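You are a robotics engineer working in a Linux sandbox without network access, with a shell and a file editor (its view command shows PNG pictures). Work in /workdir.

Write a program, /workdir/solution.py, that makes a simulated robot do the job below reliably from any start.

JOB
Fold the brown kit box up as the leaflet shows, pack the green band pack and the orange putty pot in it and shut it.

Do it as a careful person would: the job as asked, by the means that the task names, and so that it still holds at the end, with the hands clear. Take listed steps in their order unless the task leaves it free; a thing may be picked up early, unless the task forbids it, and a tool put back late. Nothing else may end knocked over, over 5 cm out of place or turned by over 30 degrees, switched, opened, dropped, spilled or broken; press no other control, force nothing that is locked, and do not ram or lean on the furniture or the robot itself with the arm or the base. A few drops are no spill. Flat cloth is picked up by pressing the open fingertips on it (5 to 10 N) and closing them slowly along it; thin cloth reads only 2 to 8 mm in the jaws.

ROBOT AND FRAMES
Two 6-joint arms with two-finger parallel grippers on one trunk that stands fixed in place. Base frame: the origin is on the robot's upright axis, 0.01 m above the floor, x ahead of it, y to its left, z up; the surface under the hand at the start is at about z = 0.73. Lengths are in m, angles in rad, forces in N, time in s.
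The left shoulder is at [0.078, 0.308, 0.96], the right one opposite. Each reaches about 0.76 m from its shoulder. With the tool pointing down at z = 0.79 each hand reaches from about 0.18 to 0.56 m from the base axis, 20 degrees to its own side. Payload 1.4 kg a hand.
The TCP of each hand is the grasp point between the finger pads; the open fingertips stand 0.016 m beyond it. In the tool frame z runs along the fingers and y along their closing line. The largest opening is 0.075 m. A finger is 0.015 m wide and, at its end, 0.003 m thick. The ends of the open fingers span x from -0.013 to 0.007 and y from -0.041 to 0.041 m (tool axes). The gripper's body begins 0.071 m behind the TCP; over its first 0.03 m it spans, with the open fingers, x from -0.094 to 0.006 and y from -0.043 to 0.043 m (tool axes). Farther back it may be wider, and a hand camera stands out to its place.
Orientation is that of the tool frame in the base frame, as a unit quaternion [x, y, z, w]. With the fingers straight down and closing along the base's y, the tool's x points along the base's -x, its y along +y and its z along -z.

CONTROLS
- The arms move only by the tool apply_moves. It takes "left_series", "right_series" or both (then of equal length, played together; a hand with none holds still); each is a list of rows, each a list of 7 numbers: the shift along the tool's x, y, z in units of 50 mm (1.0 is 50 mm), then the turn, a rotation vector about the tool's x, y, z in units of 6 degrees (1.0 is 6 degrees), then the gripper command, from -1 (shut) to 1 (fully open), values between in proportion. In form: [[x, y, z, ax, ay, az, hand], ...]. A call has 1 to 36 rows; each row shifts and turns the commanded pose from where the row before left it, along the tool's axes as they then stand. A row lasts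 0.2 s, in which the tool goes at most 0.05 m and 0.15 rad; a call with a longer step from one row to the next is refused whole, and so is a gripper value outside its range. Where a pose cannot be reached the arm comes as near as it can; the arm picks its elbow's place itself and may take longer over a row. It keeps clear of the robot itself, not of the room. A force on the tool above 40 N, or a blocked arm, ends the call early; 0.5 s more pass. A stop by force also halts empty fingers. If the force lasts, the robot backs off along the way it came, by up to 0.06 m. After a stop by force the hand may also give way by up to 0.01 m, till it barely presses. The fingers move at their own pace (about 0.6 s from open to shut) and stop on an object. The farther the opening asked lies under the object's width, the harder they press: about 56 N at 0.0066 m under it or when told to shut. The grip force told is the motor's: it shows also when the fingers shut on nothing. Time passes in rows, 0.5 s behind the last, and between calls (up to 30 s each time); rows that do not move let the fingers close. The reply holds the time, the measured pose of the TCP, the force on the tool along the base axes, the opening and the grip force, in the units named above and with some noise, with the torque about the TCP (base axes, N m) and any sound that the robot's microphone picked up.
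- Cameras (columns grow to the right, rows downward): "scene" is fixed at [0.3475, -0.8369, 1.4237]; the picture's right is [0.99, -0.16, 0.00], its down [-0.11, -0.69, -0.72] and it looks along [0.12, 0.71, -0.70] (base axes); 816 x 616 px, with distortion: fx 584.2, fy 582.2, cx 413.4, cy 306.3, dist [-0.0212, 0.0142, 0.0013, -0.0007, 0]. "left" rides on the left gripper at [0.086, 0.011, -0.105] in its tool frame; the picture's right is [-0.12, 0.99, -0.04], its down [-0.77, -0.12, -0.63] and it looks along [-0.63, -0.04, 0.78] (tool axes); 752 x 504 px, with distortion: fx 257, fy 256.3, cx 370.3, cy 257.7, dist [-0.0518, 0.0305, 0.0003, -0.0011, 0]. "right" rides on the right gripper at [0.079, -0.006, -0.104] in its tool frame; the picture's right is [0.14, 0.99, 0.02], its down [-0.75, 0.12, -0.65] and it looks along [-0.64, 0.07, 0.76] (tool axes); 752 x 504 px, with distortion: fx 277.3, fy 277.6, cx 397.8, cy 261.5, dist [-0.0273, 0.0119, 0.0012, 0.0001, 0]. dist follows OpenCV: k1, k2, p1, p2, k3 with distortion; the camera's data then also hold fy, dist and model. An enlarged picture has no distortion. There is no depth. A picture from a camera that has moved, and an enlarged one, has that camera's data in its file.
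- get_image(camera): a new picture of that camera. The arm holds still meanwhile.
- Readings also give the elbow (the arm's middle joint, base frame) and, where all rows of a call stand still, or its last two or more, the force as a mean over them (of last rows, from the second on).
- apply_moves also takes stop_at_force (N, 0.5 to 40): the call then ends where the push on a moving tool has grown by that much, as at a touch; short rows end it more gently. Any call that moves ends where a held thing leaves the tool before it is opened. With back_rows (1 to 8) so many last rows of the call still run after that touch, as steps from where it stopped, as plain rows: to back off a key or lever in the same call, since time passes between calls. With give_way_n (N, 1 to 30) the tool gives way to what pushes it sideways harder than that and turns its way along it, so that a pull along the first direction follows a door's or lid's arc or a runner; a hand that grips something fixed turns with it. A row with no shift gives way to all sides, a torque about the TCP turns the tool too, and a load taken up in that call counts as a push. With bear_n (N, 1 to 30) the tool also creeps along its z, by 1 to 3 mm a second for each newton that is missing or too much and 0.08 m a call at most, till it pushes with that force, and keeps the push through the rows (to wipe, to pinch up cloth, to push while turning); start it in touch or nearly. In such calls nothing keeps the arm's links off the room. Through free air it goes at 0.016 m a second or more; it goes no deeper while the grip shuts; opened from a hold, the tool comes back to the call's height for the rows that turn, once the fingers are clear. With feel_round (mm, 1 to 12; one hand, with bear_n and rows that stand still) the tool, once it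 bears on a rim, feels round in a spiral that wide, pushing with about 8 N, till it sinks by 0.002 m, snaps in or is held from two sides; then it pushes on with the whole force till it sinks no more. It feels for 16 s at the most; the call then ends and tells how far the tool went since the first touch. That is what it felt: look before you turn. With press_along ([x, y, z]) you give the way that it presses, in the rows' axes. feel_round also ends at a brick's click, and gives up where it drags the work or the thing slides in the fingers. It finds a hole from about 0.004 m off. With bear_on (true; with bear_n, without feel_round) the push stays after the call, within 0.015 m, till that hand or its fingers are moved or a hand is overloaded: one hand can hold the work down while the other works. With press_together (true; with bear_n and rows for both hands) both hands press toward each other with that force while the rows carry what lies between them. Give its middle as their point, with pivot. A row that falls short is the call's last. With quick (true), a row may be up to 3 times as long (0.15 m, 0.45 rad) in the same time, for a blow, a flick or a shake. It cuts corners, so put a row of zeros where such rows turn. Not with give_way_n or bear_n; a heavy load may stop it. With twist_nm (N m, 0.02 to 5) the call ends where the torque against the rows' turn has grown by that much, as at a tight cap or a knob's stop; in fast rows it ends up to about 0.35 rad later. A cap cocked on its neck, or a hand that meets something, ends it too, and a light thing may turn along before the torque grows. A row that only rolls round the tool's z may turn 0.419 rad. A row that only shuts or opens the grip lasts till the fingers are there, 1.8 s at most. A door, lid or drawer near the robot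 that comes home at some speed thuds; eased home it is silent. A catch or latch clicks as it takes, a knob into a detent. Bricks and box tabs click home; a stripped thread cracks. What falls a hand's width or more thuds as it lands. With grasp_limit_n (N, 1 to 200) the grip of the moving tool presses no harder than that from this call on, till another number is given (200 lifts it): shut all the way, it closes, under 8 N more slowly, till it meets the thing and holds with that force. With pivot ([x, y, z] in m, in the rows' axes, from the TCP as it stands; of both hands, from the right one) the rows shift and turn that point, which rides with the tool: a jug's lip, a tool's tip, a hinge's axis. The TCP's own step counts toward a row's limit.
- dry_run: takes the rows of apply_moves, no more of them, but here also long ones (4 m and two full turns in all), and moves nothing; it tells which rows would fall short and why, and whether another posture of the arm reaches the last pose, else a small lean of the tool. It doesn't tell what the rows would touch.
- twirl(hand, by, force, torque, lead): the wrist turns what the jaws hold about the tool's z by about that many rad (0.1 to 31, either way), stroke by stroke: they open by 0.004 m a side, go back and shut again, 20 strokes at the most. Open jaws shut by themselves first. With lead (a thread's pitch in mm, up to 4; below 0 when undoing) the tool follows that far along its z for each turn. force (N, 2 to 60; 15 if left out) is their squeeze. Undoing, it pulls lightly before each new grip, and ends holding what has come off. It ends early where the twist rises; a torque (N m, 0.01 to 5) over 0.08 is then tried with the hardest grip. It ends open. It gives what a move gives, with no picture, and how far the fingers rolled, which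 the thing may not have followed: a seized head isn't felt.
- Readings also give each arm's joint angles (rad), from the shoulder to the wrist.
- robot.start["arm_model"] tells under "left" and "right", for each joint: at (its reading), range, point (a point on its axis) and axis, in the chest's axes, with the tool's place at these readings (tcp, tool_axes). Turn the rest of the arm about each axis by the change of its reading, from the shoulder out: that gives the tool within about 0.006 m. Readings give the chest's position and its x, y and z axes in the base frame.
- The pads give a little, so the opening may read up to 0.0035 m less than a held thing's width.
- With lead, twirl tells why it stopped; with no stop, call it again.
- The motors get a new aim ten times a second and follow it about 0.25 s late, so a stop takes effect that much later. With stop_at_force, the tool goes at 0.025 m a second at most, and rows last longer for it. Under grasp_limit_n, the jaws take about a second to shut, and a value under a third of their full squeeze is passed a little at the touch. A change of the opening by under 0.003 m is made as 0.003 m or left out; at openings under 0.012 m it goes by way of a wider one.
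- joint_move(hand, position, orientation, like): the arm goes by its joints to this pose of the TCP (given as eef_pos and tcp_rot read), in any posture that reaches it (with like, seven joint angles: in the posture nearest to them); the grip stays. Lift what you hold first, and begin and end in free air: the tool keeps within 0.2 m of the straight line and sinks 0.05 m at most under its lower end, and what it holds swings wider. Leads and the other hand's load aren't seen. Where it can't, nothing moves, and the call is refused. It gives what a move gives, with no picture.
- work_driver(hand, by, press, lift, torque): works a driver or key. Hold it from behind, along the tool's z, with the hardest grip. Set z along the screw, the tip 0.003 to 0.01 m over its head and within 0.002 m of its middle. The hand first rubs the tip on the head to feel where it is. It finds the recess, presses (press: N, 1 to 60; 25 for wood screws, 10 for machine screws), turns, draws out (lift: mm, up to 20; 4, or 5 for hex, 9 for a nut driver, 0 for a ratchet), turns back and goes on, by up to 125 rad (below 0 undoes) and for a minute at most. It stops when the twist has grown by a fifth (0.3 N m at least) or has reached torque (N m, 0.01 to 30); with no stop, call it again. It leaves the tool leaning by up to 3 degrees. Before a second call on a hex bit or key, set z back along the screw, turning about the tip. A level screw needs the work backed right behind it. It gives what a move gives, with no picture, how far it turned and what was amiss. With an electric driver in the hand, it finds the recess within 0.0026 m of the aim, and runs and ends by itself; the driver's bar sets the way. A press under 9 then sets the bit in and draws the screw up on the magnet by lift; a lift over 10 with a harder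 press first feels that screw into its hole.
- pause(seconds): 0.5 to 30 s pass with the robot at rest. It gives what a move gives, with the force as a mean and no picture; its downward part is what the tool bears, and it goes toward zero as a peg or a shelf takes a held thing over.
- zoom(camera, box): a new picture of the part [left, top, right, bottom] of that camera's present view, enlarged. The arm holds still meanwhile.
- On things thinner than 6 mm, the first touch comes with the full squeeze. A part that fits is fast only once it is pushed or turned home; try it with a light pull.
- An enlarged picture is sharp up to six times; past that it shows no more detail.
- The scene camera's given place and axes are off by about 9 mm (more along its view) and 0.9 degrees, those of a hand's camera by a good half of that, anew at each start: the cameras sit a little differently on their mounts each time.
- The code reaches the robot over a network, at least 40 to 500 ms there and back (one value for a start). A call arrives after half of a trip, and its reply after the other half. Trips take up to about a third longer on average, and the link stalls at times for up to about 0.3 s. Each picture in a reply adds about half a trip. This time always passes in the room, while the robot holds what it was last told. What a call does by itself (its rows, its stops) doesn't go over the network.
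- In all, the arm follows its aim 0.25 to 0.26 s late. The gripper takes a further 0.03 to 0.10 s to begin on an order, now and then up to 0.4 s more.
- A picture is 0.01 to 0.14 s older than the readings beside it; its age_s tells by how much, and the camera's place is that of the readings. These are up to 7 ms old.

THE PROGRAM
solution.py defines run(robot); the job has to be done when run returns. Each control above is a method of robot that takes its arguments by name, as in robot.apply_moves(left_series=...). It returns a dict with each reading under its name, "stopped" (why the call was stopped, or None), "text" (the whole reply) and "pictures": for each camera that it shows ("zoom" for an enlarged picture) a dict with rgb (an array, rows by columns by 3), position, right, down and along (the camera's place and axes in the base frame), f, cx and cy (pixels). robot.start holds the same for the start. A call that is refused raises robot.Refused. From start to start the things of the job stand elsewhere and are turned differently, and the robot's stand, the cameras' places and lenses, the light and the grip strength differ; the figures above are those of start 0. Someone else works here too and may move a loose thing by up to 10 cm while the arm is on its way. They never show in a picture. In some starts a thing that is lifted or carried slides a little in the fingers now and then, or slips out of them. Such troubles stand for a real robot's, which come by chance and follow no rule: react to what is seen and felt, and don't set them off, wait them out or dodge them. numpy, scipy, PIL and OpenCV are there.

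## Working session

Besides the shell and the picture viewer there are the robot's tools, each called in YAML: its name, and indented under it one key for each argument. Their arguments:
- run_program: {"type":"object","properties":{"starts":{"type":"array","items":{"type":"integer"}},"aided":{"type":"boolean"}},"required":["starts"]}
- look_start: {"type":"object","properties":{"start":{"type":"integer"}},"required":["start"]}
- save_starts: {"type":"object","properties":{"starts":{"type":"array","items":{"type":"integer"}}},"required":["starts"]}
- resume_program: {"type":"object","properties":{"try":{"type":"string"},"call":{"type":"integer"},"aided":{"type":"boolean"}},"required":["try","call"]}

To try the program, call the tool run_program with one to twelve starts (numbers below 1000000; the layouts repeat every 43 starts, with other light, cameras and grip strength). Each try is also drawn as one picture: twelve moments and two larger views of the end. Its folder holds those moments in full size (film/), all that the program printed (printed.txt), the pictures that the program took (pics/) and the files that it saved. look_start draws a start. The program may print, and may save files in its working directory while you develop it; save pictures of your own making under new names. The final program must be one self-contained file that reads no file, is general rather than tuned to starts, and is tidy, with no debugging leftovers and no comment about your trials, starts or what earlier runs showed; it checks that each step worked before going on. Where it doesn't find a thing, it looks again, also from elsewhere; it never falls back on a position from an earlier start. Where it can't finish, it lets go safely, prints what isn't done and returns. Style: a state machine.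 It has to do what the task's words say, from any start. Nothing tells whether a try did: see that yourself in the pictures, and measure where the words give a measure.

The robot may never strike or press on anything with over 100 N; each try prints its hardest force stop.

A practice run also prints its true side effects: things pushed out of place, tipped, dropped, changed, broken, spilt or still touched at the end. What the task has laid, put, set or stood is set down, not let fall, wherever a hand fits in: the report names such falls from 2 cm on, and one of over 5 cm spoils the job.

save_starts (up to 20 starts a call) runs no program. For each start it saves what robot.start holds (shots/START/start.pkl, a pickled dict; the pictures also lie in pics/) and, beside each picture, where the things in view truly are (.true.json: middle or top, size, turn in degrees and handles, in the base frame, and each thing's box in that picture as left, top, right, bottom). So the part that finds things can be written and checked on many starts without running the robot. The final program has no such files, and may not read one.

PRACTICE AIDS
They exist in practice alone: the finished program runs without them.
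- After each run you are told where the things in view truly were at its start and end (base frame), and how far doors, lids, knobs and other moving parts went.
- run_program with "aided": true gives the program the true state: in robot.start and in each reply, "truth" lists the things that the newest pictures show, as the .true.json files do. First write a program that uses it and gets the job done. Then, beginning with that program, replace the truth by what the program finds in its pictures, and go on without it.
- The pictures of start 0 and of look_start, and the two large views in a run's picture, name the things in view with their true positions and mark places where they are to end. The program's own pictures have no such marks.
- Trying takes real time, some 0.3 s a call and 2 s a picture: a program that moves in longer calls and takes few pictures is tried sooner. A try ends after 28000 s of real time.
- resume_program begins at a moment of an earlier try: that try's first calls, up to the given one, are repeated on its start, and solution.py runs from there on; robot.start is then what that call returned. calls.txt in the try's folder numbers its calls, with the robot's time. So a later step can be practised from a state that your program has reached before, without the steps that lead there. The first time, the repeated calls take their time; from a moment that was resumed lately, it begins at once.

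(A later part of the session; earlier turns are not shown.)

```bash
cd /workdir && cat src/d_fit.py src/e_room.py src/f_rig.py
```

```text
# ----------------------------------------------------------------------------
# Fitting the folded box to pictures
# ----------------------------------------------------------------------------

def edge_samples():
    """Points along the panels' edges: panel, place, outward normal, and which hinge it is."""
    rows = []
    for number, (name, panel) in enumerate(PANELS.items()):
        for a, b in zip(panel.outline, np.roll(panel.outline, -1, 0)):
            count = int(np.linalg.norm(b - a) / (4 * MM))
            normal = np.cross(unit(b - a), Z)
            if count < 3 or (name != "floor" and normal @ panel.outward < -0.999):
                continue
            hinges = [i for i, child in enumerate(PANELS.values())
                      if child.parent == name and normal @ child.outward > 0.999]
            for share in (np.arange(count) + 0.5) / count:
                point = a + (b - a) * share
                if name == "inner" and normal[1] > 0.9 and 33 * MM < abs(point[0]) < 66 * MM:
                    point = point + 3 * MM * Y
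                rows.append((number, point, normal, hinges[0] if hinges else 0))
    for x in np.r_[-65:-33:2.5, 35:67:2.5]:
        rows.append((0, np.array([x, 74.3, 0]) * MM, Y, -1))
    return [np.array(column) for column in zip(*rows)]


EDGE_PANEL, EDGE_POINT, EDGE_NORMAL, EDGE_HINGE = edge_samples()


def carried_by():
    """Which hinges (columns) move which panel (rows)."""
    table = np.zeros((len(PANELS), len(HINGES)))
    for row, name in enumerate(PANELS):
        while name != "floor":
            table[row, HINGES.index(name)] = 1
            name = PANELS[name].parent
    return table


CARRIED = carried_by()


def card_depths(frames, rays, margin):
    """For each panel and ray from the camera: at which multiple of the ray it is hit, or inf."""
    depths = np.full((len(frames), len(rays)), np.inf)
    for number, (pose, panel) in enumerate(zip(frames, PANELS.values())):
        eye, local = inverse(pose)[:3, 3], rays @ pose[:3, :3]
        normals = np.cross(unit(np.roll(panel.outline, -1, 0) - panel.outline), Z)
        limits = np.r_[(normals * panel.outline).sum(1) + margin, HALF_CARD, HALF_CARD]
        normals = np.vstack([normals, Z, -Z])
        rate = local @ normals.T + 1e-12
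        reach = (limits - normals @ eye) / rate
        enter = np.where(rate < 0, reach, 0).max(1)
        hit = enter < np.where(rate > 0, reach, np.inf).min(1)
        depths[number, hit] = enter[hit]
    return depths


class Sketch:
    """The edges of the box that a view should show."""

    def __init__(self, view, box_in_camera, angles):
        self.frames = np.array([box_in_camera @ f for f in panel_frames(angles).values()])
        rot = self.frames[EDGE_PANEL, :3, :3]
        points = np.einsum("nij,nj->ni", rot, EDGE_POINT) + self.frames[EDGE_PANEL, :3, 3]
        outward, face = np.einsum("nij,nj->ni", rot, EDGE_NORMAL), rot[:, :, 2]
        along = np.cross(face, outward)
        side = unit(np.cross(along, points))
        side *= np.sign((side * outward).sum(1) + 1e-12)[:, None]
        cut, slot = EDGE_HINGE == 0, EDGE_HINGE < 0
        lift = (side * face).sum(1)
        offset = np.where(cut[:, None], face * np.sign(lift)[:, None], side) * HALF_CARD
        scale = view.focal[0] / np.maximum(points[:, 2], 0.01)
        own = np.arange(len(PANELS))[:, None]
        own = (own == EDGE_PANEL) | ((own == EDGE_HINGE) & (EDGE_HINGE > 0))
        covered = np.where(own, np.inf, card_depths(self.frames, points, MM)).min(0)
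        covered = (1 - covered) * np.linalg.norm(points, axis=1) > 3 * MM
        beyond = points + offset + side * (3 / scale + MM)[:, None]
        free = np.isinf(card_depths(self.frames, beyond, 0).min(0))
        free &= np.isinf(card_depths(self.frames, beyond + side * 3 * MM, 0).min(0))
        towards = -face * np.sign((face * points).sum(1))[:, None] * HALF_CARD
        child = self.frames[np.maximum(EDGE_HINGE, 0), :3, 2]
        corner = (face + child) / np.maximum(1 + (face * child).sum(1), 0.7)[:, None]
        inner = (face * points).sum(1) < 0
        both = inner == ((child * points).sum(1) < 0)
        crease = np.where(inner[:, None], corner, -unit(corner)) * HALF_CARD
        offset = np.where(((EDGE_HINGE > 0) & both)[:, None], crease, offset)
        offset = np.where(slot[:, None], towards, offset)
        points = points + offset
        pixels = view.pixels(points)
        tangent = view.pixels(points + along * MM) - pixels
        normal = unit(tangent[:, ::-1] * [1, -1])
        normal *= np.sign(((view.pixels(points + side * MM) - pixels) * normal).sum(1))[:, None]
        other = np.where(slot[:, None], points + outward * 2.2 * MM, points - 2 * offset)
        width = np.abs(((view.pixels(other) - pixels) * normal).sum(1))
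        bend = np.abs(np.r_[0, list(angles.values())])[np.maximum(EDGE_HINGE, 0)]
        keep = ~covered & (points[:, 2] > 0.03) & view.inside(pixels, 5)
        keep &= (np.abs(points[:, :2]).max(1) < 1.7 * points[:, 2]) & (cut | slot | (bend > 30))
        keep &= sample(view.hidden, pixels) == 0
        self.points, self.pixels, self.normal = points[keep], pixels[keep], normal[keep]
        self.panel, self.free, self.slot = EDGE_PANEL[keep], (free & ~slot)[keep], slot[keep]
        self.crease = (EDGE_HINGE > 0)[keep]
        self.width = np.where(slot | (cut & ((outward * points).sum(1) < 0)), width, 0)[keep]
        self.scale = scale[keep]
        self.weight = np.minimum(np.linalg.norm(tangent, axis=1)[keep], 1.0)


def edge_strength(view, sketch, reach):
    """How much the picture looks like each sketched edge, at steps of a pixel across it."""
    steps = np.arange(-reach, reach + 1)[None, :, None]

    def colour(shift):
        shift = np.reshape(shift, (-1, 1, 1))
        return sample(view.smooth, sketch.pixels[:, None] + sketch.normal[:, None] * (steps + shift))

    def warmth(rgb):
        return np.log(rgb[..., 0] / rgb[..., 2])

    within, beyond = colour(-3 - sketch.width), colour(3)
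    before, after = colour(-1), colour(1)
    step = warmth(within) - warmth(beyond)
    rise = (after - before)[..., 2] / beyond[..., 2]
    return np.maximum(rise, 0) * (step > 0.15) * (beyond[..., 2] > 1.1 * within[..., 2]) * sketch.free[:, None] * 3


def fit_box(belief, views, rounds=8):
    """Updates the belief from pictures; gives the share of sketched outline that was found."""
    size = len(belief.mean)
    play = np.tile([0.0004] * 3 + [0.003] * 3, len(views))
    prior = np.r_[belief.mean, np.zeros(len(play))]
    cov = np.zeros((len(prior),) * 2)
    cov[:size, :size], cov[size:, size:] = belief.cov, np.diag(play ** 2)
    scales = np.sqrt(np.diag(cov))
    stiffness = np.linalg.inv(cov / np.outer(scales, scales)) / np.outer(scales, scales)
    state = prior.copy()
    for turn in range(rounds):
        parts, shares = [], []
        for number, view in enumerate(views):
            own = size + 6 * number + np.arange(6)
            camera, camera_slopes = belief.camera(view)
            camera = camera @ twist(state[own])
            sketch = Sketch(view, inverse(camera) @ belief.box, belief.angles)
            if len(sketch.points) < 10:
                shares.append((0, 0))
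                continue
            pull = np.stack([((view.pixels(sketch.points + d * 1e-5) - sketch.pixels)
                              * sketch.normal).sum(1) * 1e5 for d in np.eye(3)], 1) @ camera[:3, :3].T
            wrench = np.c_[pull, np.cross(apply(camera, sketch.points), pull)]
            slopes = np.zeros((len(pull), len(state)))
            slopes[:, :size] = -wrench @ camera_slopes
            slopes[:, own] = -wrench @ twist_columns(camera[:3, :3], camera[:3, 3])
            slopes[:, belief.part["box"]] = wrench @ twist_columns(np.eye(3), belief.box[:3, 3])
            hinges = np.array([twist_columns(f[:3, :3], apply(f, PANELS[n].hinge))[:, 3:] @ PANELS[n].axis
                               for n, f in zip(HINGES, camera @ sketch.frames[1:])]).T
            slopes[:, belief.part["angles"]] = np.radians(wrench @ hinges) * CARRIED[sketch.panel]
            spread = np.sqrt(((slopes @ cov) * slopes).sum(1))
            spread = np.minimum(spread, 20) * 0.55 ** turn + 0.4 + 0.3 * MM * sketch.scale
            reach = int(min(2.5 * spread.max(), 50)) + 2
            strength = edge_strength(view, sketch, reach)
            steps = np.arange(-reach, reach + 1)
            liked = strength * np.exp(-0.5 * (steps / (2 * spread[:, None] + 1)) ** 2)
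            peak = (strength[:, 1:-1] >= strength[:, :-2]) & (strength[:, 1:-1] >= strength[:, 2:])
            best, rows = (liked[:, 1:-1] * peak).argmax(1) + 1, np.arange(len(pull))
            low, top, high = (strength[rows, best + k] for k in (-1, 0, 1))
            miss = steps[best] + np.clip((low - high) / np.minimum(2 * (low - 2 * top + high), -1e-6), -1, 1)
            noise = 1.0 + 0.9 * MM * sketch.scale
            trust = np.clip((top - 0.1) / 0.3, 0, 1) * sketch.weight / noise ** 2
            parts.append((slopes, miss, trust, spread))
            met = (top > 0.15) & (np.abs(miss) < 1 + MM * sketch.scale)
            shares.append(((met * sketch.weight)[sketch.free].sum(), sketch.weight[sketch.free].sum()))
            view.debug = sketch, miss, top, met
        if not parts:
            return shares
        slopes, miss, trust, spread = (np.concatenate(p) for p in zip(*parts))
        change = np.zeros(len(state))
        for slack in (3, 2, 1.4):
            weight = trust / (1 + ((miss - slopes @ change) / (slack * spread)) ** 2) ** 2
            normal = stiffness + slopes.T @ (slopes * weight[:, None])
            change = np.linalg.solve(normal, slopes.T @ (weight * miss) + stiffness @ (prior - state))
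        state = state + change
        belief.mean = state[:size].copy()
    posterior = np.linalg.inv(normal * np.outer(scales, scales)) * np.outer(scales, scales)
    belief.cov = (posterior + posterior.T)[:size, :size] / 2
    return shares


# ----------------------------------------------------------------------------
# Room to move
# ----------------------------------------------------------------------------

DIRECTIONS = np.array([heading(137.5 * i) * np.sqrt(1 - z * z) + z * Z
                       for i, z in enumerate(np.linspace(0.005, 0.995, 90))] + [X, Y, Z])
AMPLE, TIGHT, ARM_CLEARANCE = 20 * MM, -2 * MM, 15 * MM
HOPELESS = -40 * MM
FINGER_PARTS = 6


def extents(parts, directions):
    along = parts.transpose(1, 0, 2).astype(np.float32) @ directions
    return along.min(0), along.max(0)


def distances(these, those):
    """The gaps between two sets of convex pieces that are given by their extents."""
    return np.maximum(these[0][:, None] - those[1], those[0] - these[1][:, None]).max(2)


class Space:
    """What one arm has to keep clear of: the box, and convex pieces with the distances to be kept."""

    def __init__(self, hand, offsets, box, angles, pieces, touching):
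        self.hand, self.offsets, self.box, self.angles, self.touching = hand, offsets, box, angles, touching
        self.directions = np.vstack([DIRECTIONS, box[:3, :2].T]).T.astype(np.float32)
        self.pieces = extents(np.array([piece for piece, _ in pieces]), self.directions)
        self.needs = np.array([np.broadcast_to(need, 2) for _, need in pieces]).T
        self.folded = functools.lru_cache(50)(self.fold)

    def fold(self, changes):
        """The extents of all pieces with the box so folded, and the distances that each arm part keeps."""
        frames = panel_frames({**self.angles, **dict(changes)})
        slabs = np.array([apply(self.box @ frames[name], panel.slab) for name, panel in PANELS.items()])
        fingers = [-1 if name in self.touching or pose[2, 2] > 0.99 > 100 * pose[2, 3] else 5 * MM
                   for name, pose in frames.items()]
        needs = np.c_[[fingers, [4 * MM] * len(PANELS)], self.needs]
        others = len(hand_parts(0.0)) + len(LINK_PARTS) - FINGER_PARTS
        return (np.concatenate([extents(slabs, self.directions), self.pieces], 1),
                np.repeat(needs, (FINGER_PARTS, others), 0))

    def reach(self, pose):
        """The joints for a pose, and their margin to the limits, counted like a distance."""
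        joints, margin = solve_joints(self.hand, pose)
        read = joints + self.offsets
        margin = min(margin, (read - JOINT_LOW).min(), (JOINT_HIGH - read).min())
        return joints, (margin - 0.05) * 0.1

    def room(self, pose, gap, angles=()):
        """The least spare distance of the arm at this pose."""
        joints, margin = self.reach(pose)
        if margin < HOPELESS:
            return margin
        parts = arm_parts(self.hand, pose, round(gap, 3), joints)
        pieces, needs = self.folded(tuple(dict(angles).items()))
        self.last = distances(extents(parts, self.directions), pieces) - needs
        return min(margin, self.last.min(), parts[4:, :, 2].min() - self.box[2, 3] - 6 * MM)

    def sweep(self, corners):
        """The poses along straight lines in joint space."""
        for a, b in zip(corners, corners[1:]):
            count = int(np.abs((b - a) * [3, 3, 2, 1.5, 1.5, 1]).max() / 0.13) + 1
            for share in np.arange(1, count + 1) / count:
                yield forward(self.hand, a + (b - a) * share)

    def route(self, start, goal, gap):
        """Poses that lead through free air from start to goal."""
        def joints(pose):
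            return solve_joints(self.hand, pose)[0]

        ends = joints(start), joints(goal)
        ends_room = [min(self.room(pose, gap), 10 * MM) - 3 * MM for pose in (start, goal)]

        def shortfall(pose):
            return min(10 * MM, *(room + 0.1 * np.linalg.norm(pose[:3, 3] - end[:3, 3])
                                  for room, end in zip(ends_room, (start, goal)))) - self.room(pose, gap)

        def detours():
            yield []
            for height in (0.03, 0.06, 0.1, 0.15):
                over = [joints(shifted(pose, height * Z)) for pose in (start, goal)]
                yield from (over[:1], over[1:], over)
            chance = np.random.default_rng(0)
            for spread in np.linspace(0.1, 0.6, 400):
                share = chance.random()
                yield [end + (PARKED[self.hand] - end) * share * chance.random(6) + chance.normal(0, spread / 2, 6)
                       for end in ends]

        for detour in detours():
            corners = [ends[0], *detour, ends[1]]
            if all(shortfall(pose) <= 0 for pose in self.sweep(corners)):
                return list(self.sweep(corners))[:-1] + [goal]
        raise Trouble("the %s arm finds no free way" % self.hand)


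PARKED = {"left": np.array([0.7, -0.05, 0.2, 1.2, 0.0, 0.0]),
          "right": np.array([-0.7, -0.05, 0.2, 1.2, 0.0, 0.0])}


def worry(room):
    return max(AMPLE - room, 0) ** 2 / AMPLE


class Option:
    """One way to use a hand: a plan that is made from numbers between bounds, and the room that it has.

    The plan's stands are the space, pose, opening and folds at which it needs room, and any command
    that goes beyond the pose.
    """

    def __init__(self, family, shares):
        make, bounds, stands = self.family = family
        self.shares = np.clip(shares, 0, 1)
        self.plan = make(*(low + share * (high - low) for (low, high), share in zip(bounds, self.shares)))
        self.poses, rooms = [], []
        for space, pose, gap, angles, *commands in stands(self.plan):
            rooms += [space.room(pose, gap, angles)] + [space.reach(c)[1] + 4 * MM for c in commands]
            self.poses += [(p, round(gap, 3)) for p in (pose, *commands)]
            if min(rooms) < HOPELESS:
                break
        self.room = min(rooms)
        self.cost = self.plan.cost + 0.7 * worry(self.room) + 0.3 * np.mean([worry(room) for room in rooms])

    @classmethod
    def drawn(cls, family, chance):
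        return cls(family, chance.normal(0.5, 0.3, len(family[1])))

    def varied(self, chance):
        count = len(self.shares)
        change = chance.normal(0, chance.choice([0.03, 0.08, 0.25]), count) * (chance.random(count) < 0.6)
        return Option(self.family, self.shares + change)

    def extents(self):
        parts = np.concatenate([arm_parts(self.plan.hand, *pose) for pose in self.poses])
        return extents(parts, DIRECTIONS.T.astype(np.float32))


class Team:
    """An option for one hand, or one for each hand."""

    def __init__(self, options, pair_cost):
        self.options, self.pair_cost = options, pair_cost
        self.room = min(option.room for option in options)
        self.cost = sum(option.cost for option in options)
        if len(options) == 2:
            apart = distances(*(option.extents for option in options)).min() - ARM_CLEARANCE
            self.room = min(self.room, apart)
            self.cost += worry(apart) + pair_cost(*(option.plan for option in options))

    def improved(self, steps, chance):
        best = self
        for step in range(steps):
            options, index = list(best.options), -1 if step % 3 else 0
            options[index] = options[index].varied(chance)
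            if sum(option.cost for option in options) < best.cost:
                best = min(best, Team(options, self.pair_cost), key=cost_of)
        return best


def cost_of(candidate):
    return candidate.cost


def best_team(firsts, seconds=(), pair_cost=None, seed=0):
    """Searches families of options, for one hand or for two, for the most room at the least cost."""
    chance = np.random.default_rng(seed)

    def draw(families, count, kept):
        options = (sorted((Option.drawn(family, chance) for _ in range(count if family[1] else 1)), key=cost_of)
                   for family in families)
        return [option for drawn in options for option in drawn[:kept] if option.room > HOPELESS]

    teams = [[option] for option in draw(firsts, 14, 3)]
    if seconds:
        teams = [team + [option] for option in draw(seconds, 200, 25) for team in teams
                 if option.plan.hand != team[0].plan.hand]
    teams = [Team(options, pair_cost) for options in teams]
    for kept, steps in ((12, 6), (4, 18), (1, 45)):
        teams = [team.improved(steps * len(team.options), chance) for team in sorted(teams, key=cost_of)[:kept]]
    return teams[0] if teams else None


def roomiest(*search):
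    """The plans of the best team that has room."""
    for seed in range(4):
        team = best_team(*search, seed=seed)
        if team and team.room > TIGHT:
            log('roomiest', round(team.room * 1000, 1), round(team.cost * 1000), *(o.plan for o in team.options))
            return [option.plan for option in team.options]
    log('WHY', team and (round(team.room * 1000, 1), [(round(o.room * 1000), o.plan) for o in team.options]))
    raise Trouble("the hands have no room for the next step")


# ----------------------------------------------------------------------------
# Moving and looking
# ----------------------------------------------------------------------------

OPEN, SHUT = 0.075, 0.0
GUARD = 22
OTHER = {"left": "right", "right": "left"}


class Trouble(Exception):
    """A step did not work."""


class Rig:
    """Drives the robot in true base-frame poses, and keeps the belief up to date."""

    def __init__(self, robot):
        self.robot = robot
        self.reply = robot.start
        self.belief = Belief(robot.start)
        self.scene = View("scene", robot.start["pictures"]["scene"])
        self.command = {hand: self.read(hand) for hand in HANDS}
        self.opening = {hand: self.gap(hand) for hand in HANDS}
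        self.heard = ""
        self.obstacles = {}
        self.hold = None

    def call(self, control, **arguments):
        reply = getattr(self.robot, control)(**arguments)
        if "left_eef_pos" in reply:
            self.reply = reply
            self.heard += reply["text"].lower()
        return reply

    def read(self, hand):
        return frame(Rotation.from_quat(self.reply[hand + "_tcp_rot"]).as_matrix(),
                     self.reply[hand + "_eef_pos"])

    def gap(self, hand):
        return self.reply[hand + "_finger_gap"]

    def pose(self, hand):
        return self.belief.true_pose(hand, self.read(hand))

    def aim(self, hand):
        return self.belief.true_pose(hand, self.command[hand])

    def lag(self, hand):
        """How far the fingertips are from where they are told to be."""
        return apply(self.read(hand), TIP) - apply(self.command[hand], TIP)

    def rows(self, goals, step):
        """Cuts goals into rows: for each hand its read pose and opening."""
        now, rows = {hand: (self.command[hand], self.opening[hand]) for hand in goals[0]}, []
        for goal in goals:
            ends, count = dict(now), 1
            for hand, end in goal.items():
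                pose, opening = now[hand]
                if np.isscalar(end):
                    now[hand] = ends[hand] = pose, end
                    continue
                end, wanted = end if isinstance(end, tuple) else (end, opening)
                ends[hand] = within_reach(hand, self.belief.read_pose(hand, end)), wanted
                way = inverse(pose) @ ends[hand][0]
                turn = np.linalg.norm(rotvec(way[:3, :3])) / min(0.145, 12 * step)
                count = max(count, int(max(np.linalg.norm(way[:3, 3]) / step, turn,
                                           abs(wanted - opening) / step)) + 1)
            rows += [{hand: (blend(pose, ends[hand][0], share), opening + (ends[hand][1] - opening) * share)
                      for hand, (pose, opening) in now.items()} for share in np.arange(1, count + 1) / count]
            now = ends
        return rows

    def move_together(self, goals, step=0.045, **options):
        """Takes the hands through goals; each gives a hand a pose, an opening, or both."""
        rows = self.rows(goals, step)
        for first in range(0, len(rows), 36):
            series = {hand + "_series": [] for hand in goals[0]}
            for row in rows[first:first + 36]:
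                for hand, (pose, opening) in row.items():
                    way = inverse(self.command[hand]) @ pose
                    series[hand + "_series"].append([float(v) for v in (
                        *(way[:3, 3] / 0.05), *(np.degrees(rotvec(way[:3, :3])) / 6),
                        np.clip(2 * opening / OPEN - 1, -1, 1))])
                    self.command[hand], self.opening[hand] = pose, opening
            reply = self.call("apply_moves", **series, **options)
            if reply["stopped"] or "out of reach" in reply["text"]:
                self.command.update({hand: self.read(hand) for hand in goals[0]})
                raise Trouble("a move was cut short")

    def move(self, hand, path, step=0.045, **options):
        self.move_together([{hand: goal} for goal in path], step, **options)

    @property
    def table(self):
        return self.belief.box[2, 3] - HALF_CARD

    def space(self, hand, touching=(), alone=False, box=None):
        """The space for an arm: beside the other one as it stands, or alone."""
        other = OTHER[hand]
        pieces = [(block(*PLATFORM), 10 * MM), *self.obstacles.values()]
        if not alone:
            pieces += [(part, ARM_CLEARANCE) for part in arm_parts(other, self.pose(other), self.gap(other))]
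        offsets = solve_joints(hand, self.read(hand))[0] - solve_joints(hand, self.pose(hand))[0]
        return Space(hand, offsets, self.belief.box if box is None else box, self.belief.angles, pieces, touching)

    def travel(self, hand, goal, gap):
        route = self.space(hand).route(self.aim(hand), goal, gap)
        self.opening[hand] = gap
        self.move(hand, route, grasp_limit_n=200)

    def park(self, hand):
        goal = forward(hand, PARKED[hand])
        if np.abs(self.aim(hand) - goal).max() > 0.02:
            self.travel(hand, goal, self.opening[hand])

    def settle(self, hand, pose, step=0.015):
        """Goes to a pose in free air and makes up for the arm's lag; gives the amount made up."""
        self.move(hand, [pose], step, stop_at_force=GUARD)
        trim = -0.7 * np.clip(self.lag(hand), -4 * MM, 4 * MM)
        self.move(hand, [shifted(pose, trim)], step)
        return trim

    def bearing(self, hand):
        return self.reply[hand + "_ft_force"][2]

    def land(self, hand, pose):
        """Lowers the fingertips at this pose till they touch."""
        trim = self.settle(hand, shifted(pose, 6 * MM * Z)) * [1, 1, 0]
        for depth in np.arange(1, 14, 1.7) * MM:
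            self.move(hand, [shifted(pose, trim - depth * Z)], 0.004)
            if self.bearing(hand) > (6 if self.lag(hand)[2] > 3 * MM else 8):
                self.where(hand)
                return
        raise Trouble("the fingertips met nothing")

    def felt_height(self, hand, tip, height):
        """Takes in that this point of the tool touches at this height in the box's frame."""
        point = apply(self.pose(hand), tip)
        slopes = np.r_[Z, np.cross(point, Z)] @ self.belief.tool_slopes(hand, self.read(hand))
        slopes[self.belief.part["box"]] -= np.r_[Z, np.cross(point - self.belief.box[:3, 3], Z)]
        miss = height - apply(inverse(self.belief.box), point)[2] - 0.07 * MM * self.bearing(hand)
        log('felt', round(miss * 1000, 1))
        if abs(miss) > 7 * MM:
            raise Trouble("the fingertips came down on something else")
        self.belief.measure(slopes, miss, 0.4 * MM)

    def picture(self, name):
        """A hand camera's picture, or the scene camera's enlarged round the box; arms masked."""
        if name == "scene":
            frames = panel_frames(self.belief.angles)
            corners = np.vstack([apply(frames[n], panel.outline) for n, panel in PANELS.items()])
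            camera = self.belief.camera(self.scene)[0]
            pixels = self.scene.pixels(apply(inverse(camera) @ self.belief.box, corners))
            low = np.clip(pixels.min(0) - 35, 0, self.scene.size - 60)
            high = np.clip(pixels.max(0) + 35, 60, self.scene.size)
            reply = self.call("zoom", camera=name, box=[int(v) for v in (*low, *high)])
            view = View(name, reply["pictures"]["zoom"])
        else:
            view = View(name, self.call("get_image", camera=name)["pictures"][name])
        self.mask_robot(view)
        return view

    def mask_robot(self, view):
        parts = [block(*PLATFORM)]
        for hand in HANDS:
            links, own = self.belief.links(hand, self.read(hand)), hand_parts(self.gap(hand))
            parts += [apply(self.pose(hand), p) for p in (own[:-2] if hand == view.name else own)]
            parts += [apply(links[index], p) for index, p in LINK_PARTS]
        to_camera = inverse(self.belief.camera(view)[0])
        view.hide([apply(to_camera, part) for part in parts])

    def look(self, *names):
        views = [self.picture(name) for name in names]
        return fit_box(self.belief, views)
```

```bash
cd /workdir && cat src/g_strokes.py src/h_skills.py
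```

```text
# ----------------------------------------------------------------------------
# Strokes: where a hand is, in the box's frame, at each angle of the panel that it folds
# ----------------------------------------------------------------------------

PLAY = 4 * MM
FINGER = 3 * MM
AJAR = 0.04


class Hold:
    """Shut fingers that press flat card onto the table."""

    touching = ()

    def __init__(self, hand, force, x, y, yaw, lean_x, lean_y):
        rot = spin((-lean_y, lean_x, 0), 1) @ attitude(yaw)
        self.hand, self.force, self.spot, self.tip = hand, force, np.array([x, y, 0]), lowest_tip(rot)
        self.local = tip_pose(self.spot + HALF_CARD * Z, rot, self.tip)
        self.cost = (lean_x ** 2 + lean_y ** 2) / 160 * MM

    def __repr__(self):
        return f"Hold {self.hand} {(self.spot[:2]*1000).round()} lean {np.degrees(-self.local[:2,2]).round()} x {self.local[:2,0]}"

    def hover(self, box):
        return shifted(box @ self.local, 0.03 * Z), SHUT

    def stands(self, box):
        yield box @ self.local, SHUT, (), pressing(self.hand, box @ self.local, -self.force * Z, self.tip)
        yield *self.hover(box), ()


class Peer:
    """An open hand that shows its camera a target from above."""

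    touching = ()

    def __init__(self, hand, target, turn, sway, height, back, lean, higher):
        way = unit((target - SHOULDER[hand]) * [1, 1, 0])
        bearing = np.degrees(np.arctan2(way[1], way[0]))
        rot = spin(way, sway) @ attitude(bearing + turn, bearing + 180, lean)
        self.hand, self.pose = hand, tip_pose(target - way * back + (height + higher) * Z, rot)
        self.cost = (abs(back) + higher) / 10 + lean * 0.1 * MM

    def __repr__(self):
        return "Peer"

    def stands(self, box):
        return [(self.pose, OPEN, ())]


class Stroke:
    """The jaws stand across the hinge of a base panel; the outer finger is the one beyond it."""

    radius = 38 * MM
    pushes = 0.0

    def __init__(self, stages, base, hand, flip, pitch, along):
        self.stages, self.base, self.hand, self.flip, self.along = stages, PANELS[base], hand, flip, along
        across = flip * self.base.outward
        self.upright = spin(self.base.outward, pitch) @ np.array([np.cross(Z, across), across, -Z]).T
        self.cost = pitch ** 2 / 130 * MM + abs(along) * 0.03
        self.text = f"{type(self).__name__} {hand} {base} at{along*1000:.0f} f{flip:.0f} p{pitch:.0f}"

    def __repr__(self):
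        return self.text + f" g{(getattr(self,'gap',0) or 0)*1000:.0f}"

    def attitude(self, lean):
        return spin(self.base.axis, lean) @ self.upright

    def outer_tip(self, gap):
        return lowest_tip(self.upright, self.flip * gap / 2)

    def inner_tip(self, gap):
        return self.outer_tip(-gap)

    def command(self, box, angle, force):
        """The pose and opening under which the working finger pushes with this force."""
        point, rot, gap, way = self.station(angle)
        pose = box @ tip_pose(point + way * [1, 1, 0] * PLAY * min(force, 1), rot, self.tip(gap))
        return pressing(self.hand, pose, box[:3, :3] @ way * force, self.tip(gap)), gap

    def clear(self, box, angle, back, up=0.0):
        """The pose and opening with the working finger drawn back from the card."""
        point, rot, gap, way = self.station(angle)
        return box @ tip_pose(point - unit(way * [1, 1, 0]) * back + up * Z, rot, self.tip(gap)), gap

    def stands(self, box):
        for angle, force in self.stages:
            yield *self.clear(box, angle, 0), self.angles(angle), self.command(box, angle, force)[0]
        for stand in (self.hover(box, 0), self.hover(box)):
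            yield *stand, self.angles(self.stages[0][0])

    def hover(self, box, up=0.035):
        return self.clear(box, self.stages[0][0], 8 * MM, up)

    def progress(self, box, pose, gap, near):
        tip, angles = apply(inverse(box) @ pose, self.tip(gap)), near + np.arange(-40, 41)
        misses = [np.linalg.norm(point + way * [1, 1, 0] * PLAY - tip)
                  for point, _, _, way in map(self.station, angles)]
        return angles[np.argmin(misses)], min(misses)


class Push(Stroke):
    """The outer finger carries the edge of the last of some hinged panels up and over."""

    def __init__(self, stages, hinges, keys, depth, hand, flip, pitch, along, gap, lean=-7):
        super().__init__(stages, hinges[-1], hand, flip, pitch, along)
        self.lean, self.gap, self.hinges, self.depth = lean, gap, hinges, depth
        self.pushes = stages[0][1]
        self.keys, self.touching, self.tip = np.array(keys, float), hinges, self.outer_tip

    def angles(self, angle):
        return {name: np.interp(angle, self.keys.sum(1), key) for name, key in zip(self.hinges, self.keys.T)}

    def station(self, angle):
        pose, rot = panel_frame(self.hinges[-1], self.angles(angle)), self.attitude(self.lean)
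        edge = apply(pose, self.base.spot(self.base.length, self.along, -HALF_CARD))
        depth = np.interp(angle, (60, 90), (min(self.depth, 14 * MM), 14 * MM))
        point = edge - depth * spin(self.base.axis, max(angle, 90 + self.lean)) @ self.base.outward
        return point, rot, self.gap, spin(self.base.axis, max(angle, 90 - angle / 3)) @ Z


class Prise(Push):
    """The outer fingertip presses against the cut edge of flat card and lifts it by friction."""

    def station(self, angle):
        return *super().station(angle)[:3], spin(self.base.axis, 90 + max(angle - 16, -angle / 4)) @ Z


class Tuck(Stroke):
    """The straight edge of the outer finger takes an ear round; it starts low, to spare the side."""

    radius = 42 * MM

    def __init__(self, stages, ear, side_angle, hand, pitch, lean, turn):
        self.name, self.ear, self.side = ear, PANELS[ear], PANELS[ear].parent
        flip = PANELS[self.side].axis @ self.ear.outward
        super().__init__(stages, self.side, hand, flip, flip * pitch, 0.0)
        self.touching, self.tip, self.side_angle = (ear, self.side), self.outer_tip, side_angle
        self.rot = spin(self.base.axis, lean) @ spin(Z, -flip * turn) @ self.upright
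        self.cost += abs(turn) * 0.2 * MM + (lean + 9) * MM
        self.text += f" t{turn:.0f} l{lean:.0f}"

    def angles(self, angle):
        rest = self.side_angle
        return {self.side: np.interp(angle, (0, 15, 60, 100), (rest, 86, 84, rest)), self.name: angle}

    def station(self, angle):
        pose = panel_frame(self.name, self.angles(angle))
        way, outward = pose[:3, 2], pose[:3, :3] @ self.ear.outward
        height = np.interp(angle, (20, 60, 125), (20 * MM, 28 * MM, 18 * MM))
        length = (0.048 - height) / -self.rot[2, 2]
        edge = np.array([(0.007, self.flip * back * (FINGER + 0.2 * up), TIP[2] - up)
                         for up in (length, 0) for back in (0, 1)])
        edge = (edge - self.tip(0)) @ self.rot.T
        spot = apply(pose, self.ear.spot(self.radius, 0, -HALF_CARD) + 20 * MM * self.base.outward)
        point = np.linalg.solve([way, outward, Z], [way @ spot - (edge @ way).max(),
                                                    outward @ (spot - edge[0]), height])
        return point, self.rot, AJAR, way

    def hover(self, box, up=0.06):
        overhang = min(up, 0.035) / np.tan(np.radians(self.side_angle))
        return self.clear(box, self.stages[0][0], 11 * MM + overhang, up)


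class Roll(Push):
    """The inner finger takes the inner wall over and down while the outer one backs the front wall."""

    def __init__(self, stages, keys, hand, flip, pitch, along, lean):
        super().__init__(stages, FRONT, keys, None, hand, flip, pitch, along, None, lean)
        self.tip, self.touching = self.inner_tip, FRONT + FRONT_EARS

    def station(self, angle):
        pose = panel_frame("inner", self.angles(angle))
        lean = self.lean * np.interp(angle, (90, 150, 180, 235, 268), (0.5, 1, 1, 0.45, 0))
        across = spin(self.base.axis, lean) @ Y
        point = apply(pose, self.base.spot(np.interp(angle, (215, 250), (39 * MM, 30 * MM)), self.along, -HALF_CARD))
        point = point + across * np.interp(angle - lean, (150, 200), (FINGER, 0))
        wall = PANELS["front"].hinge[1] + HALF_CARD + np.interp(angle, (90, 150, 200, 250), (50 * MM, 25 * MM, 14 * MM, 3 * MM))
        way = spin(self.base.axis, np.interp(angle, (90, 130, 150, 200, 270), (90, 150, 180, 180, 240))) @ Z
        return point, self.attitude(lean), np.clip((wall - point[1]) / across[1], 13 * MM, OPEN), way


class Clasp(Stroke):
    """The jaws keep the rolled wall together; the hand leans outwards to bare the rim."""

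    def __init__(self, hand, flip, pitch, along, lean):
        super().__init__((), "inner", hand, flip, pitch, along)
        self.touching, self.lean, self.pitch = FRONT + FRONT_EARS, lean, pitch
        self.text += f" l{lean:.0f}"

    def place(self, box, lean, height=20 * MM):
        gap = 10 * MM + (0.057 - height) * np.sin(np.radians(lean))
        spot = self.along, PANELS["front"].hinge[1] + HALF_CARD, height
        return box @ tip_pose(spot, self.attitude(-lean), self.outer_tip(gap)), gap

    def stands(self, box):
        return [(*self.place(box, self.lean), ROLLED)]


class Press(Hold):
    """The flat ends of shut fingers press the ridge of the rolled wall down."""

    def __init__(self, hand, force, x, *attitude):
        super().__init__(hand, force, x, 0.076, *attitude)
        rot = self.local[:3, :3]
        self.touching, self.tip, self.local = FRONT + FRONT_EARS, TIP, tip_pose(self.spot + 0.058 * Z, rot)
        breadth = np.abs(rot[1, :2]) @ (11 * MM, 2 * FINGER)
        self.cost = self.cost / 2 + 4 * (12 * MM - breadth) + 0.1 * max(abs(rot[1, 2]) - 0.3, 0)

    def stands(self, box):
        return [(pose, gap, ROLLED, *commands) for pose, gap, _, *commands in super().stands(box)]


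class Grip(Stroke):
    """The jaws hold a wall upright by its faces."""

    def __init__(self, wall, hand, flip, pitch, along):
        super().__init__((), wall, hand, flip, pitch, along)
        self.touching = (wall,)

    def pose(self, box, out=0.0, up=0.0):
        return box @ tip_pose(self.base.spot(out, self.along, 26 * MM + up), self.upright)

    def hover(self, box, up=0.045):
        return self.pose(box, 6 * MM, up), AJAR

    def stands(self, box):
        return [(*self.hover(box, up), ()) for up in (0, 0.045)]


FRONT = ("front", "rim", "inner")
FRONT_EARS = ("near front ear", "far front ear")
ROLLED = {"front": 89, "rim": 47, "inner": 105, "near": 87, "far": 87, "near front ear": 90, "far front ear": 90}
BACK = ("back", "lid")


# ----------------------------------------------------------------------------
# Handling card
# ----------------------------------------------------------------------------

PITCH = (-38, 38)
SIGNS = (1, -1)
PRISE_FORCE = 9.0
ELASTIC = 11.5


def off_line(stroke, hold):
    """The cost of the turning moment that a stroke's first push has about the holding fingers."""
    return abs((hold.spot - stroke.base.spot(0, stroke.along)) @ stroke.base.axis) * 0.025 * stroke.pushes


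class Hands(Rig):
    """The ways in which the robot handles the box."""

    keep = 0.64

    def families(self, kind, given, choices, bounds, boxes=None):
        """The families of plans of a kind: one for each combination of the choices."""
        boxes = [self.belief.box] if boxes is None else boxes

        @functools.lru_cache
        def spaces(hand, touching):
            return [self.space(hand, touching, True, box) for box in boxes]

        def stands(plan):
            return ((space, *stand) for space in spaces(plan.hand, plan.touching) for stand in plan.stands(space.box))

        return [(functools.partial(kind, *given, *choice), bounds, stands) for choice in itertools.product(*choices)]

    def holds(self, area, force):
        """The ways to hold the box down within an area, given in mm, among them the present hold."""
        area, found = np.array(area) * MM, []
        for hand in HANDS:
            way = area.mean(1) - apply(inverse(self.belief.box), SHOULDER[hand])[:2]
            bearing = np.degrees(np.arctan2(way[1], way[0]))
            lean = -unit(way) * np.interp(np.linalg.norm(way), (0.42, 0.65), (0, 30))
            bounds = [*area, (bearing - 120, bearing + 120), *((mid - 35, mid + 35) for mid in lean)]
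            found += self.families(Hold, (hand, force), [], bounds)
        if self.hold and (np.abs(self.hold.spot[:2] - area.mean(1)) < np.ptp(area, axis=1) / 2 + MM).all():
            self.hold.cost, self.hold.force = -5 * MM, force
            found += self.families(lambda: self.hold, (), [], [])
        return found

    def home_in(self, hand, place):
        """Brings a hand to a place that is given relative to the box, and looks till it is there."""
        for _ in range(3):
            pose, gap = place(self.belief.box)
            self.travel(hand, pose, gap)
            self.look(hand)
            if np.linalg.norm(apply(place(self.belief.box)[0], TIP) - apply(pose, TIP)) < 6 * MM:
                return
        raise Trouble("the hand does not find its place over the box")

    def take_places(self, strokes, area, force):
        """Chooses a stroke, holds the box down for it and brings the other hand over its start."""
        stroke, hold = roomiest(strokes, self.holds(area, force), off_line)
        if hold is not self.hold:
            self.lift_off()
            self.hold_down(hold)
        self.home_in(stroke.hand, stroke.hover)
        return stroke

    def hold_down(self, hold):
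        hand = hold.hand
        self.park(OTHER[hand])
        self.home_in(hand, hold.hover)
        self.land(hand, self.belief.box @ hold.local)
        self.felt_height(hand, hold.tip, HALF_CARD)
        self.hold, hold.pose = hold, self.belief.box @ hold.local
        self.move(hand, [self.brace(0 * Z)], 0.01)
        self.where(hand)
        self.belief.loosen_box(3 * MM, 1)

    def brace(self, push):
        """The holding hand's command against a push that is given in the box's frame."""
        hold = self.hold
        force = -0.7 * self.belief.box[:3, :3] @ (push * [1, 1, 0]) - hold.force * Z
        return pressing(hold.hand, hold.pose, force, hold.tip)

    def lift_off(self):
        if self.hold:
            hand, self.hold = self.hold.hand, None
            self.move(hand, [self.pose(hand), shifted(self.pose(hand), 0.04 * Z)], 0.015)
            self.belief.loosen_box(4 * MM, 1.5)

    def lower(self, stroke):
        """Brings the fingers down beside the card."""
        hand, box = stroke.hand, self.belief.box
        trim = self.settle(hand, stroke.hover(box)[0])
        self.move(hand, [shifted(stroke.hover(box, up)[0], trim) for up in (0.03, 0)], 0.015, stop_at_force=GUARD)
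        if self.lag(hand)[2] > 6 * MM:
            raise Trouble("the fingers came down on the card")

    def work(self, stroke, stages, step=0.012):
        """Runs a stroke through these angles and forces, with the holding hand bracing against it."""
        box, rows = self.belief.box, []
        for angle, force in stages:
            rows.append({stroke.hand: stroke.command(box, angle, force),
                         self.hold.hand: self.brace(stroke.station(angle)[3] * force)})
        self.move_together(rows, step)

    def drive(self, stroke, angle, goal, force):
        """Takes a stroke on to the goal, pushing harder as long as the finger falls behind."""
        hand, most = stroke.hand, 2.5 * force + 1
        for _ in range(int((goal - angle) / 6) + 6):
            aim = min(angle + 16, goal)
            self.work(stroke, [((angle + aim) / 2, force), (aim, force)])
            angle, miss = stroke.progress(self.belief.box, self.pose(hand), self.gap(hand), aim)
            log('drive', round(aim), round(angle), round(force, 1), round(miss * 1000))
            if VERB: ang(self,hand)
            if angle > goal - 3 or miss > 0.4 * stroke.radius:
                break
            force = np.clip(force + 150 * stroke.radius * np.radians(aim - angle), 0, most)
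        return angle, force

    def ease_off(self, stroke, angle, force, rest):
        """Lets the crease set, follows the card back to where it rests, and lifts the hand."""
        self.call("pause", seconds=4)
        self.where(stroke.hand);ang(self,stroke.hand)
        self.work(stroke, [(angle + (rest - angle) * share, min(force, 3) * (1 - share))
                           for share in np.linspace(0.1, 1, 7)], 0.02)
        self.move(stroke.hand, [stroke.clear(self.belief.box, rest, 10 * MM, up) for up in (0, 0.04)], 0.02)
        self.belief.loosen_box(4 * MM, 2)

    def pushes(self, kind, stages, hinges, keys, depth=0.0):
        panel = PANELS[hinges[-1]]
        edge = [(p - panel.hinge) @ panel.axis for p in panel.outline
                if (p - panel.hinge) @ panel.outward > panel.length - MM]
        along = (-0.015, 0.015) if hinges == FRONT else (min(edge) + 18 * MM, max(edge) - 18 * MM)
        return self.families(kind, (stages, hinges, keys, depth), [HANDS, SIGNS], [PITCH, along, (AJAR, OPEN)])

    def prise(self, hinges, keys, spots, force=PRISE_FORCE, peak=42):
        stroke = self.take_places(self.pushes(Prise, [(0, force), (peak, force)], hinges, keys), spots, 24)
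        hand, belief = stroke.hand, self.belief
        self.land(hand, stroke.clear(belief.box, 0, 7 * MM)[0])
        tip = stroke.tip(stroke.gap)
        self.felt_height(hand, tip, -HALF_CARD)
        rows, inward = [], -stroke.base.outward
        for back, push in ((7 * MM, 0), (-PLAY, 3), (-PLAY, force + 1)):
            pose = stroke.clear(belief.box, 0, back)[0]
            rows.append({hand: pressing(hand, pose, belief.box[:3, :3] @ (push * inward - 3.5 * Z), tip),
                         OTHER[hand]: self.brace(push * inward)})
        self.move_together(rows, 0.01)
        self.where(hand)
        self.work(stroke, [(angle, force) for angle in np.linspace(0, peak, 7)[1:]], 0.025)
        self.ease_off(stroke, peak, force, peak * 0.36)
        for name, angle in stroke.angles(peak * 0.36).items():
            belief.expect(name, angle, 6)
        self.look(hand)

    def push(self, hinges, keys, spots, peak, force=7.5):
        belief = self.belief
        start = sum(belief.angles[name] for name in hinges)
        panel = PANELS[hinges[-1]]
        depth = apply(panel_frame(hinges[-1], belief.angles), panel.spot(panel.length))[2] - 2 * MM
        stages = [(start, force), (max(start, 90), 4), (peak, 4)]
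        stroke = self.take_places(self.pushes(Push, stages, hinges, keys, depth), spots, 24)
        self.lower(stroke)
        if start < 60:
            self.work(stroke, [(angle, np.interp(angle, (25, 60), (force, force * 0.6)))
                               for angle in np.linspace(start, 60, 8)])
        self.where(stroke.hand);ang(self,stroke.hand)
        angle, force = self.drive(stroke, max(start, 60), peak, force * 0.45)
        rests = {name: max(value - ELASTIC, 0) * self.keep for name, value in stroke.angles(angle).items()}
        self.ease_off(stroke, angle, force, sum(rests.values()))
        for name, value in rests.items():
            belief.expect(name, value, 8)
        self.look(stroke.hand)

    def tuck(self, ear, spots, peak):
        belief, side = self.belief, PANELS[ear].parent
        start = belief.angles[ear]
        stages = [(start, 1), (max(start, 45), 2), (95, 1.5), (peak, 1.5)]
        strokes = self.families(Tuck, (stages, ear, belief.angles[side]), [HANDS], [(-30, 25), (-9, -2), (-20, 30)])
        stroke = self.take_places(strokes, spots, 18)
        self.lower(stroke)
        self.work(stroke, [(angle, 1.5) for angle in np.linspace(start, 50, 8)], 0.012)
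        self.where(stroke.hand);ang(self,stroke.hand)
        angle, force = self.drive(stroke, 50, peak, 1.2)
        rest = (angle - ELASTIC) * self.keep
        self.ease_off(stroke, angle, force, rest)
        belief.expect(ear, rest, 8)
        belief.expect(side, belief.angles[side], 4)
        self.look(stroke.hand)

    def roll(self, spots):
        """Rolls the inner wall over the ears, and keeps it there till its tabs have clicked."""
        belief = self.belief
        clasp, press = roomiest(
            self.families(Clasp, ("left",), [SIGNS], [(-20, 20), (-0.025, 0.025), (15, 31)]),
            self.families(Press, ("right", 27), [], [(-0.072, 0.072), (-180, 180), (-30, 30), (-30, 30)]), lambda *_: 0)
        now = [belief.angles[name] for name in FRONT]
        keys, start = [now, (74, 40, 15), (84, 48, 20), (88, 50, 42), (88, 45, 82), (90, 55, 125)], sum(now)
        given = [(start, 1), (150, 3), (185, 3), (270, 0)], keys, clasp.hand, clasp.flip, clasp.pitch, clasp.along
        stroke = self.take_places(self.families(Roll, given, [], [(-16, -8)]), spots, 18)
        hand, box = stroke.hand, belief.box
        self.lower(stroke)
        self.work(stroke, [(angle, np.interp(angle, (start, 150), (1, 3))) for angle in np.linspace(start, 150, 9)])
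        self.where(hand);ang(self,hand)
        for most in (14, 18, 22, 25):
            angle, force = 150, 4
            while angle < 240 and force < most:
                aim = angle + 12
                self.work(stroke, [(aim, force)], 0.008)
                angle, miss = stroke.progress(box, shifted(self.pose(hand), 0.35 * MM * force * Z), self.gap(hand), aim)
                log('drive', aim, angle, round(force, 1), round(miss * 1000))
                force = max(force + 0.3 * (aim - angle - 3), 1)
            ang(self, hand)
            if angle >= 240:
                break
            self.work(stroke, [(angle, 3), (170, 1), (155, 0), (155, 0)], 0.008)
            self.where(hand);ang(self,hand)
        for name, value in ROLLED.items():
            belief.expect(name, value, 2)
        self.move(hand, [clasp.place(box, clasp.lean)], 0.01)
        self.where(hand);ang(self,hand)
        self.clasp,self.press=clasp,press;save(self)
        self.clinch(clasp, press)

    def clinch(self, clasp, press):
        belief, hand, other = self.belief, clasp.hand, press.hand
        self.lift_off()
        self.home_in(other, press.hover)
        pose = belief.box @ press.local
        trim = self.settle(other, shifted(pose, 9 * MM * Z))
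        for force in (3, 10, 18, press.force):
            self.move(other, [pressing(other, shifted(pose, trim - 0.2 * MM * force * Z), -force * Z)], 0.008)
            log(apply(inverse(belief.box) @ self.pose(other), TIP) * 1000, self.bearing(other));ang(self,other)
        self.call("pause", seconds=4);ang(self,other)
        self.move(other, [pose, press.hover(belief.box)], 0.012);ang(self,other)
        self.park(other)
        self.move(hand, [clasp.place(belief.box, lean) for lean in (20, 10, 3)] + [SHUT, SHUT], 0.01, grasp_limit_n=25)
        self.where(hand);ang(self,hand)
        self.move(hand, [0.02, 0.02], grasp_limit_n=200)
        self.where(hand);ang(self,hand)

    def shift(self, walls, goal):
        """Slides the box to another place by one of its upright walls."""
        belief = self.belief
        self.lift_off()
        grip, = roomiest(self.families(Grip, (), [walls, HANDS, SIGNS], [PITCH, (-0.04, 0.04)], [belief.box, goal]))
        hand = grip.hand
        self.park(OTHER[hand])
        self.home_in(hand, grip.hover)
        box = belief.box
        self.move(hand, [grip.pose(box, 6 * MM, 0.04), grip.pose(box, 6 * MM), (grip.pose(box), SHUT), SHUT],
                  0.015, grasp_limit_n=30)
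        self.where(hand)
        self.move(hand, [grip.pose(blend(box, goal, share), 0, 2 * MM) for share in np.linspace(0, 1, 6)]
                  + [grip.pose(goal), (grip.pose(goal, 6 * MM), AJAR), AJAR, grip.pose(goal, 6 * MM, 0.06)], 0.012)
        belief.expect_box(*goal[:2, 3], np.degrees(rotvec(goal[:3, :3])[2]), 6 * MM, 3)
        self.look(hand, "scene")

    def viewpoint(self, hand, target, turn, sway, height):
        peer, = roomiest(self.families(Peer, (hand, target, turn, sway, height), [], [(-0.05, 0.15), (5, 38), (0, 0.08)]))
        return peer.pose

    def calibrate(self, hand):
        self.park(OTHER[hand])
        views = []
        for spot, turn, sway, height in (((0, 0, 0), 70, 15, 0.16), ((0.04, 0, 0), 0, 0, 0.19),
                                         ((0.06, 0.04, 0), -70, -15, 0.1)):
            self.travel(hand, self.viewpoint(hand, apply(self.belief.box, spot), turn, sway, height), OPEN)
            views.append(self.picture(hand))
        find_fingertips(self.belief, hand, views)
        for view in views:
            fit_box(self.belief, [view])
```

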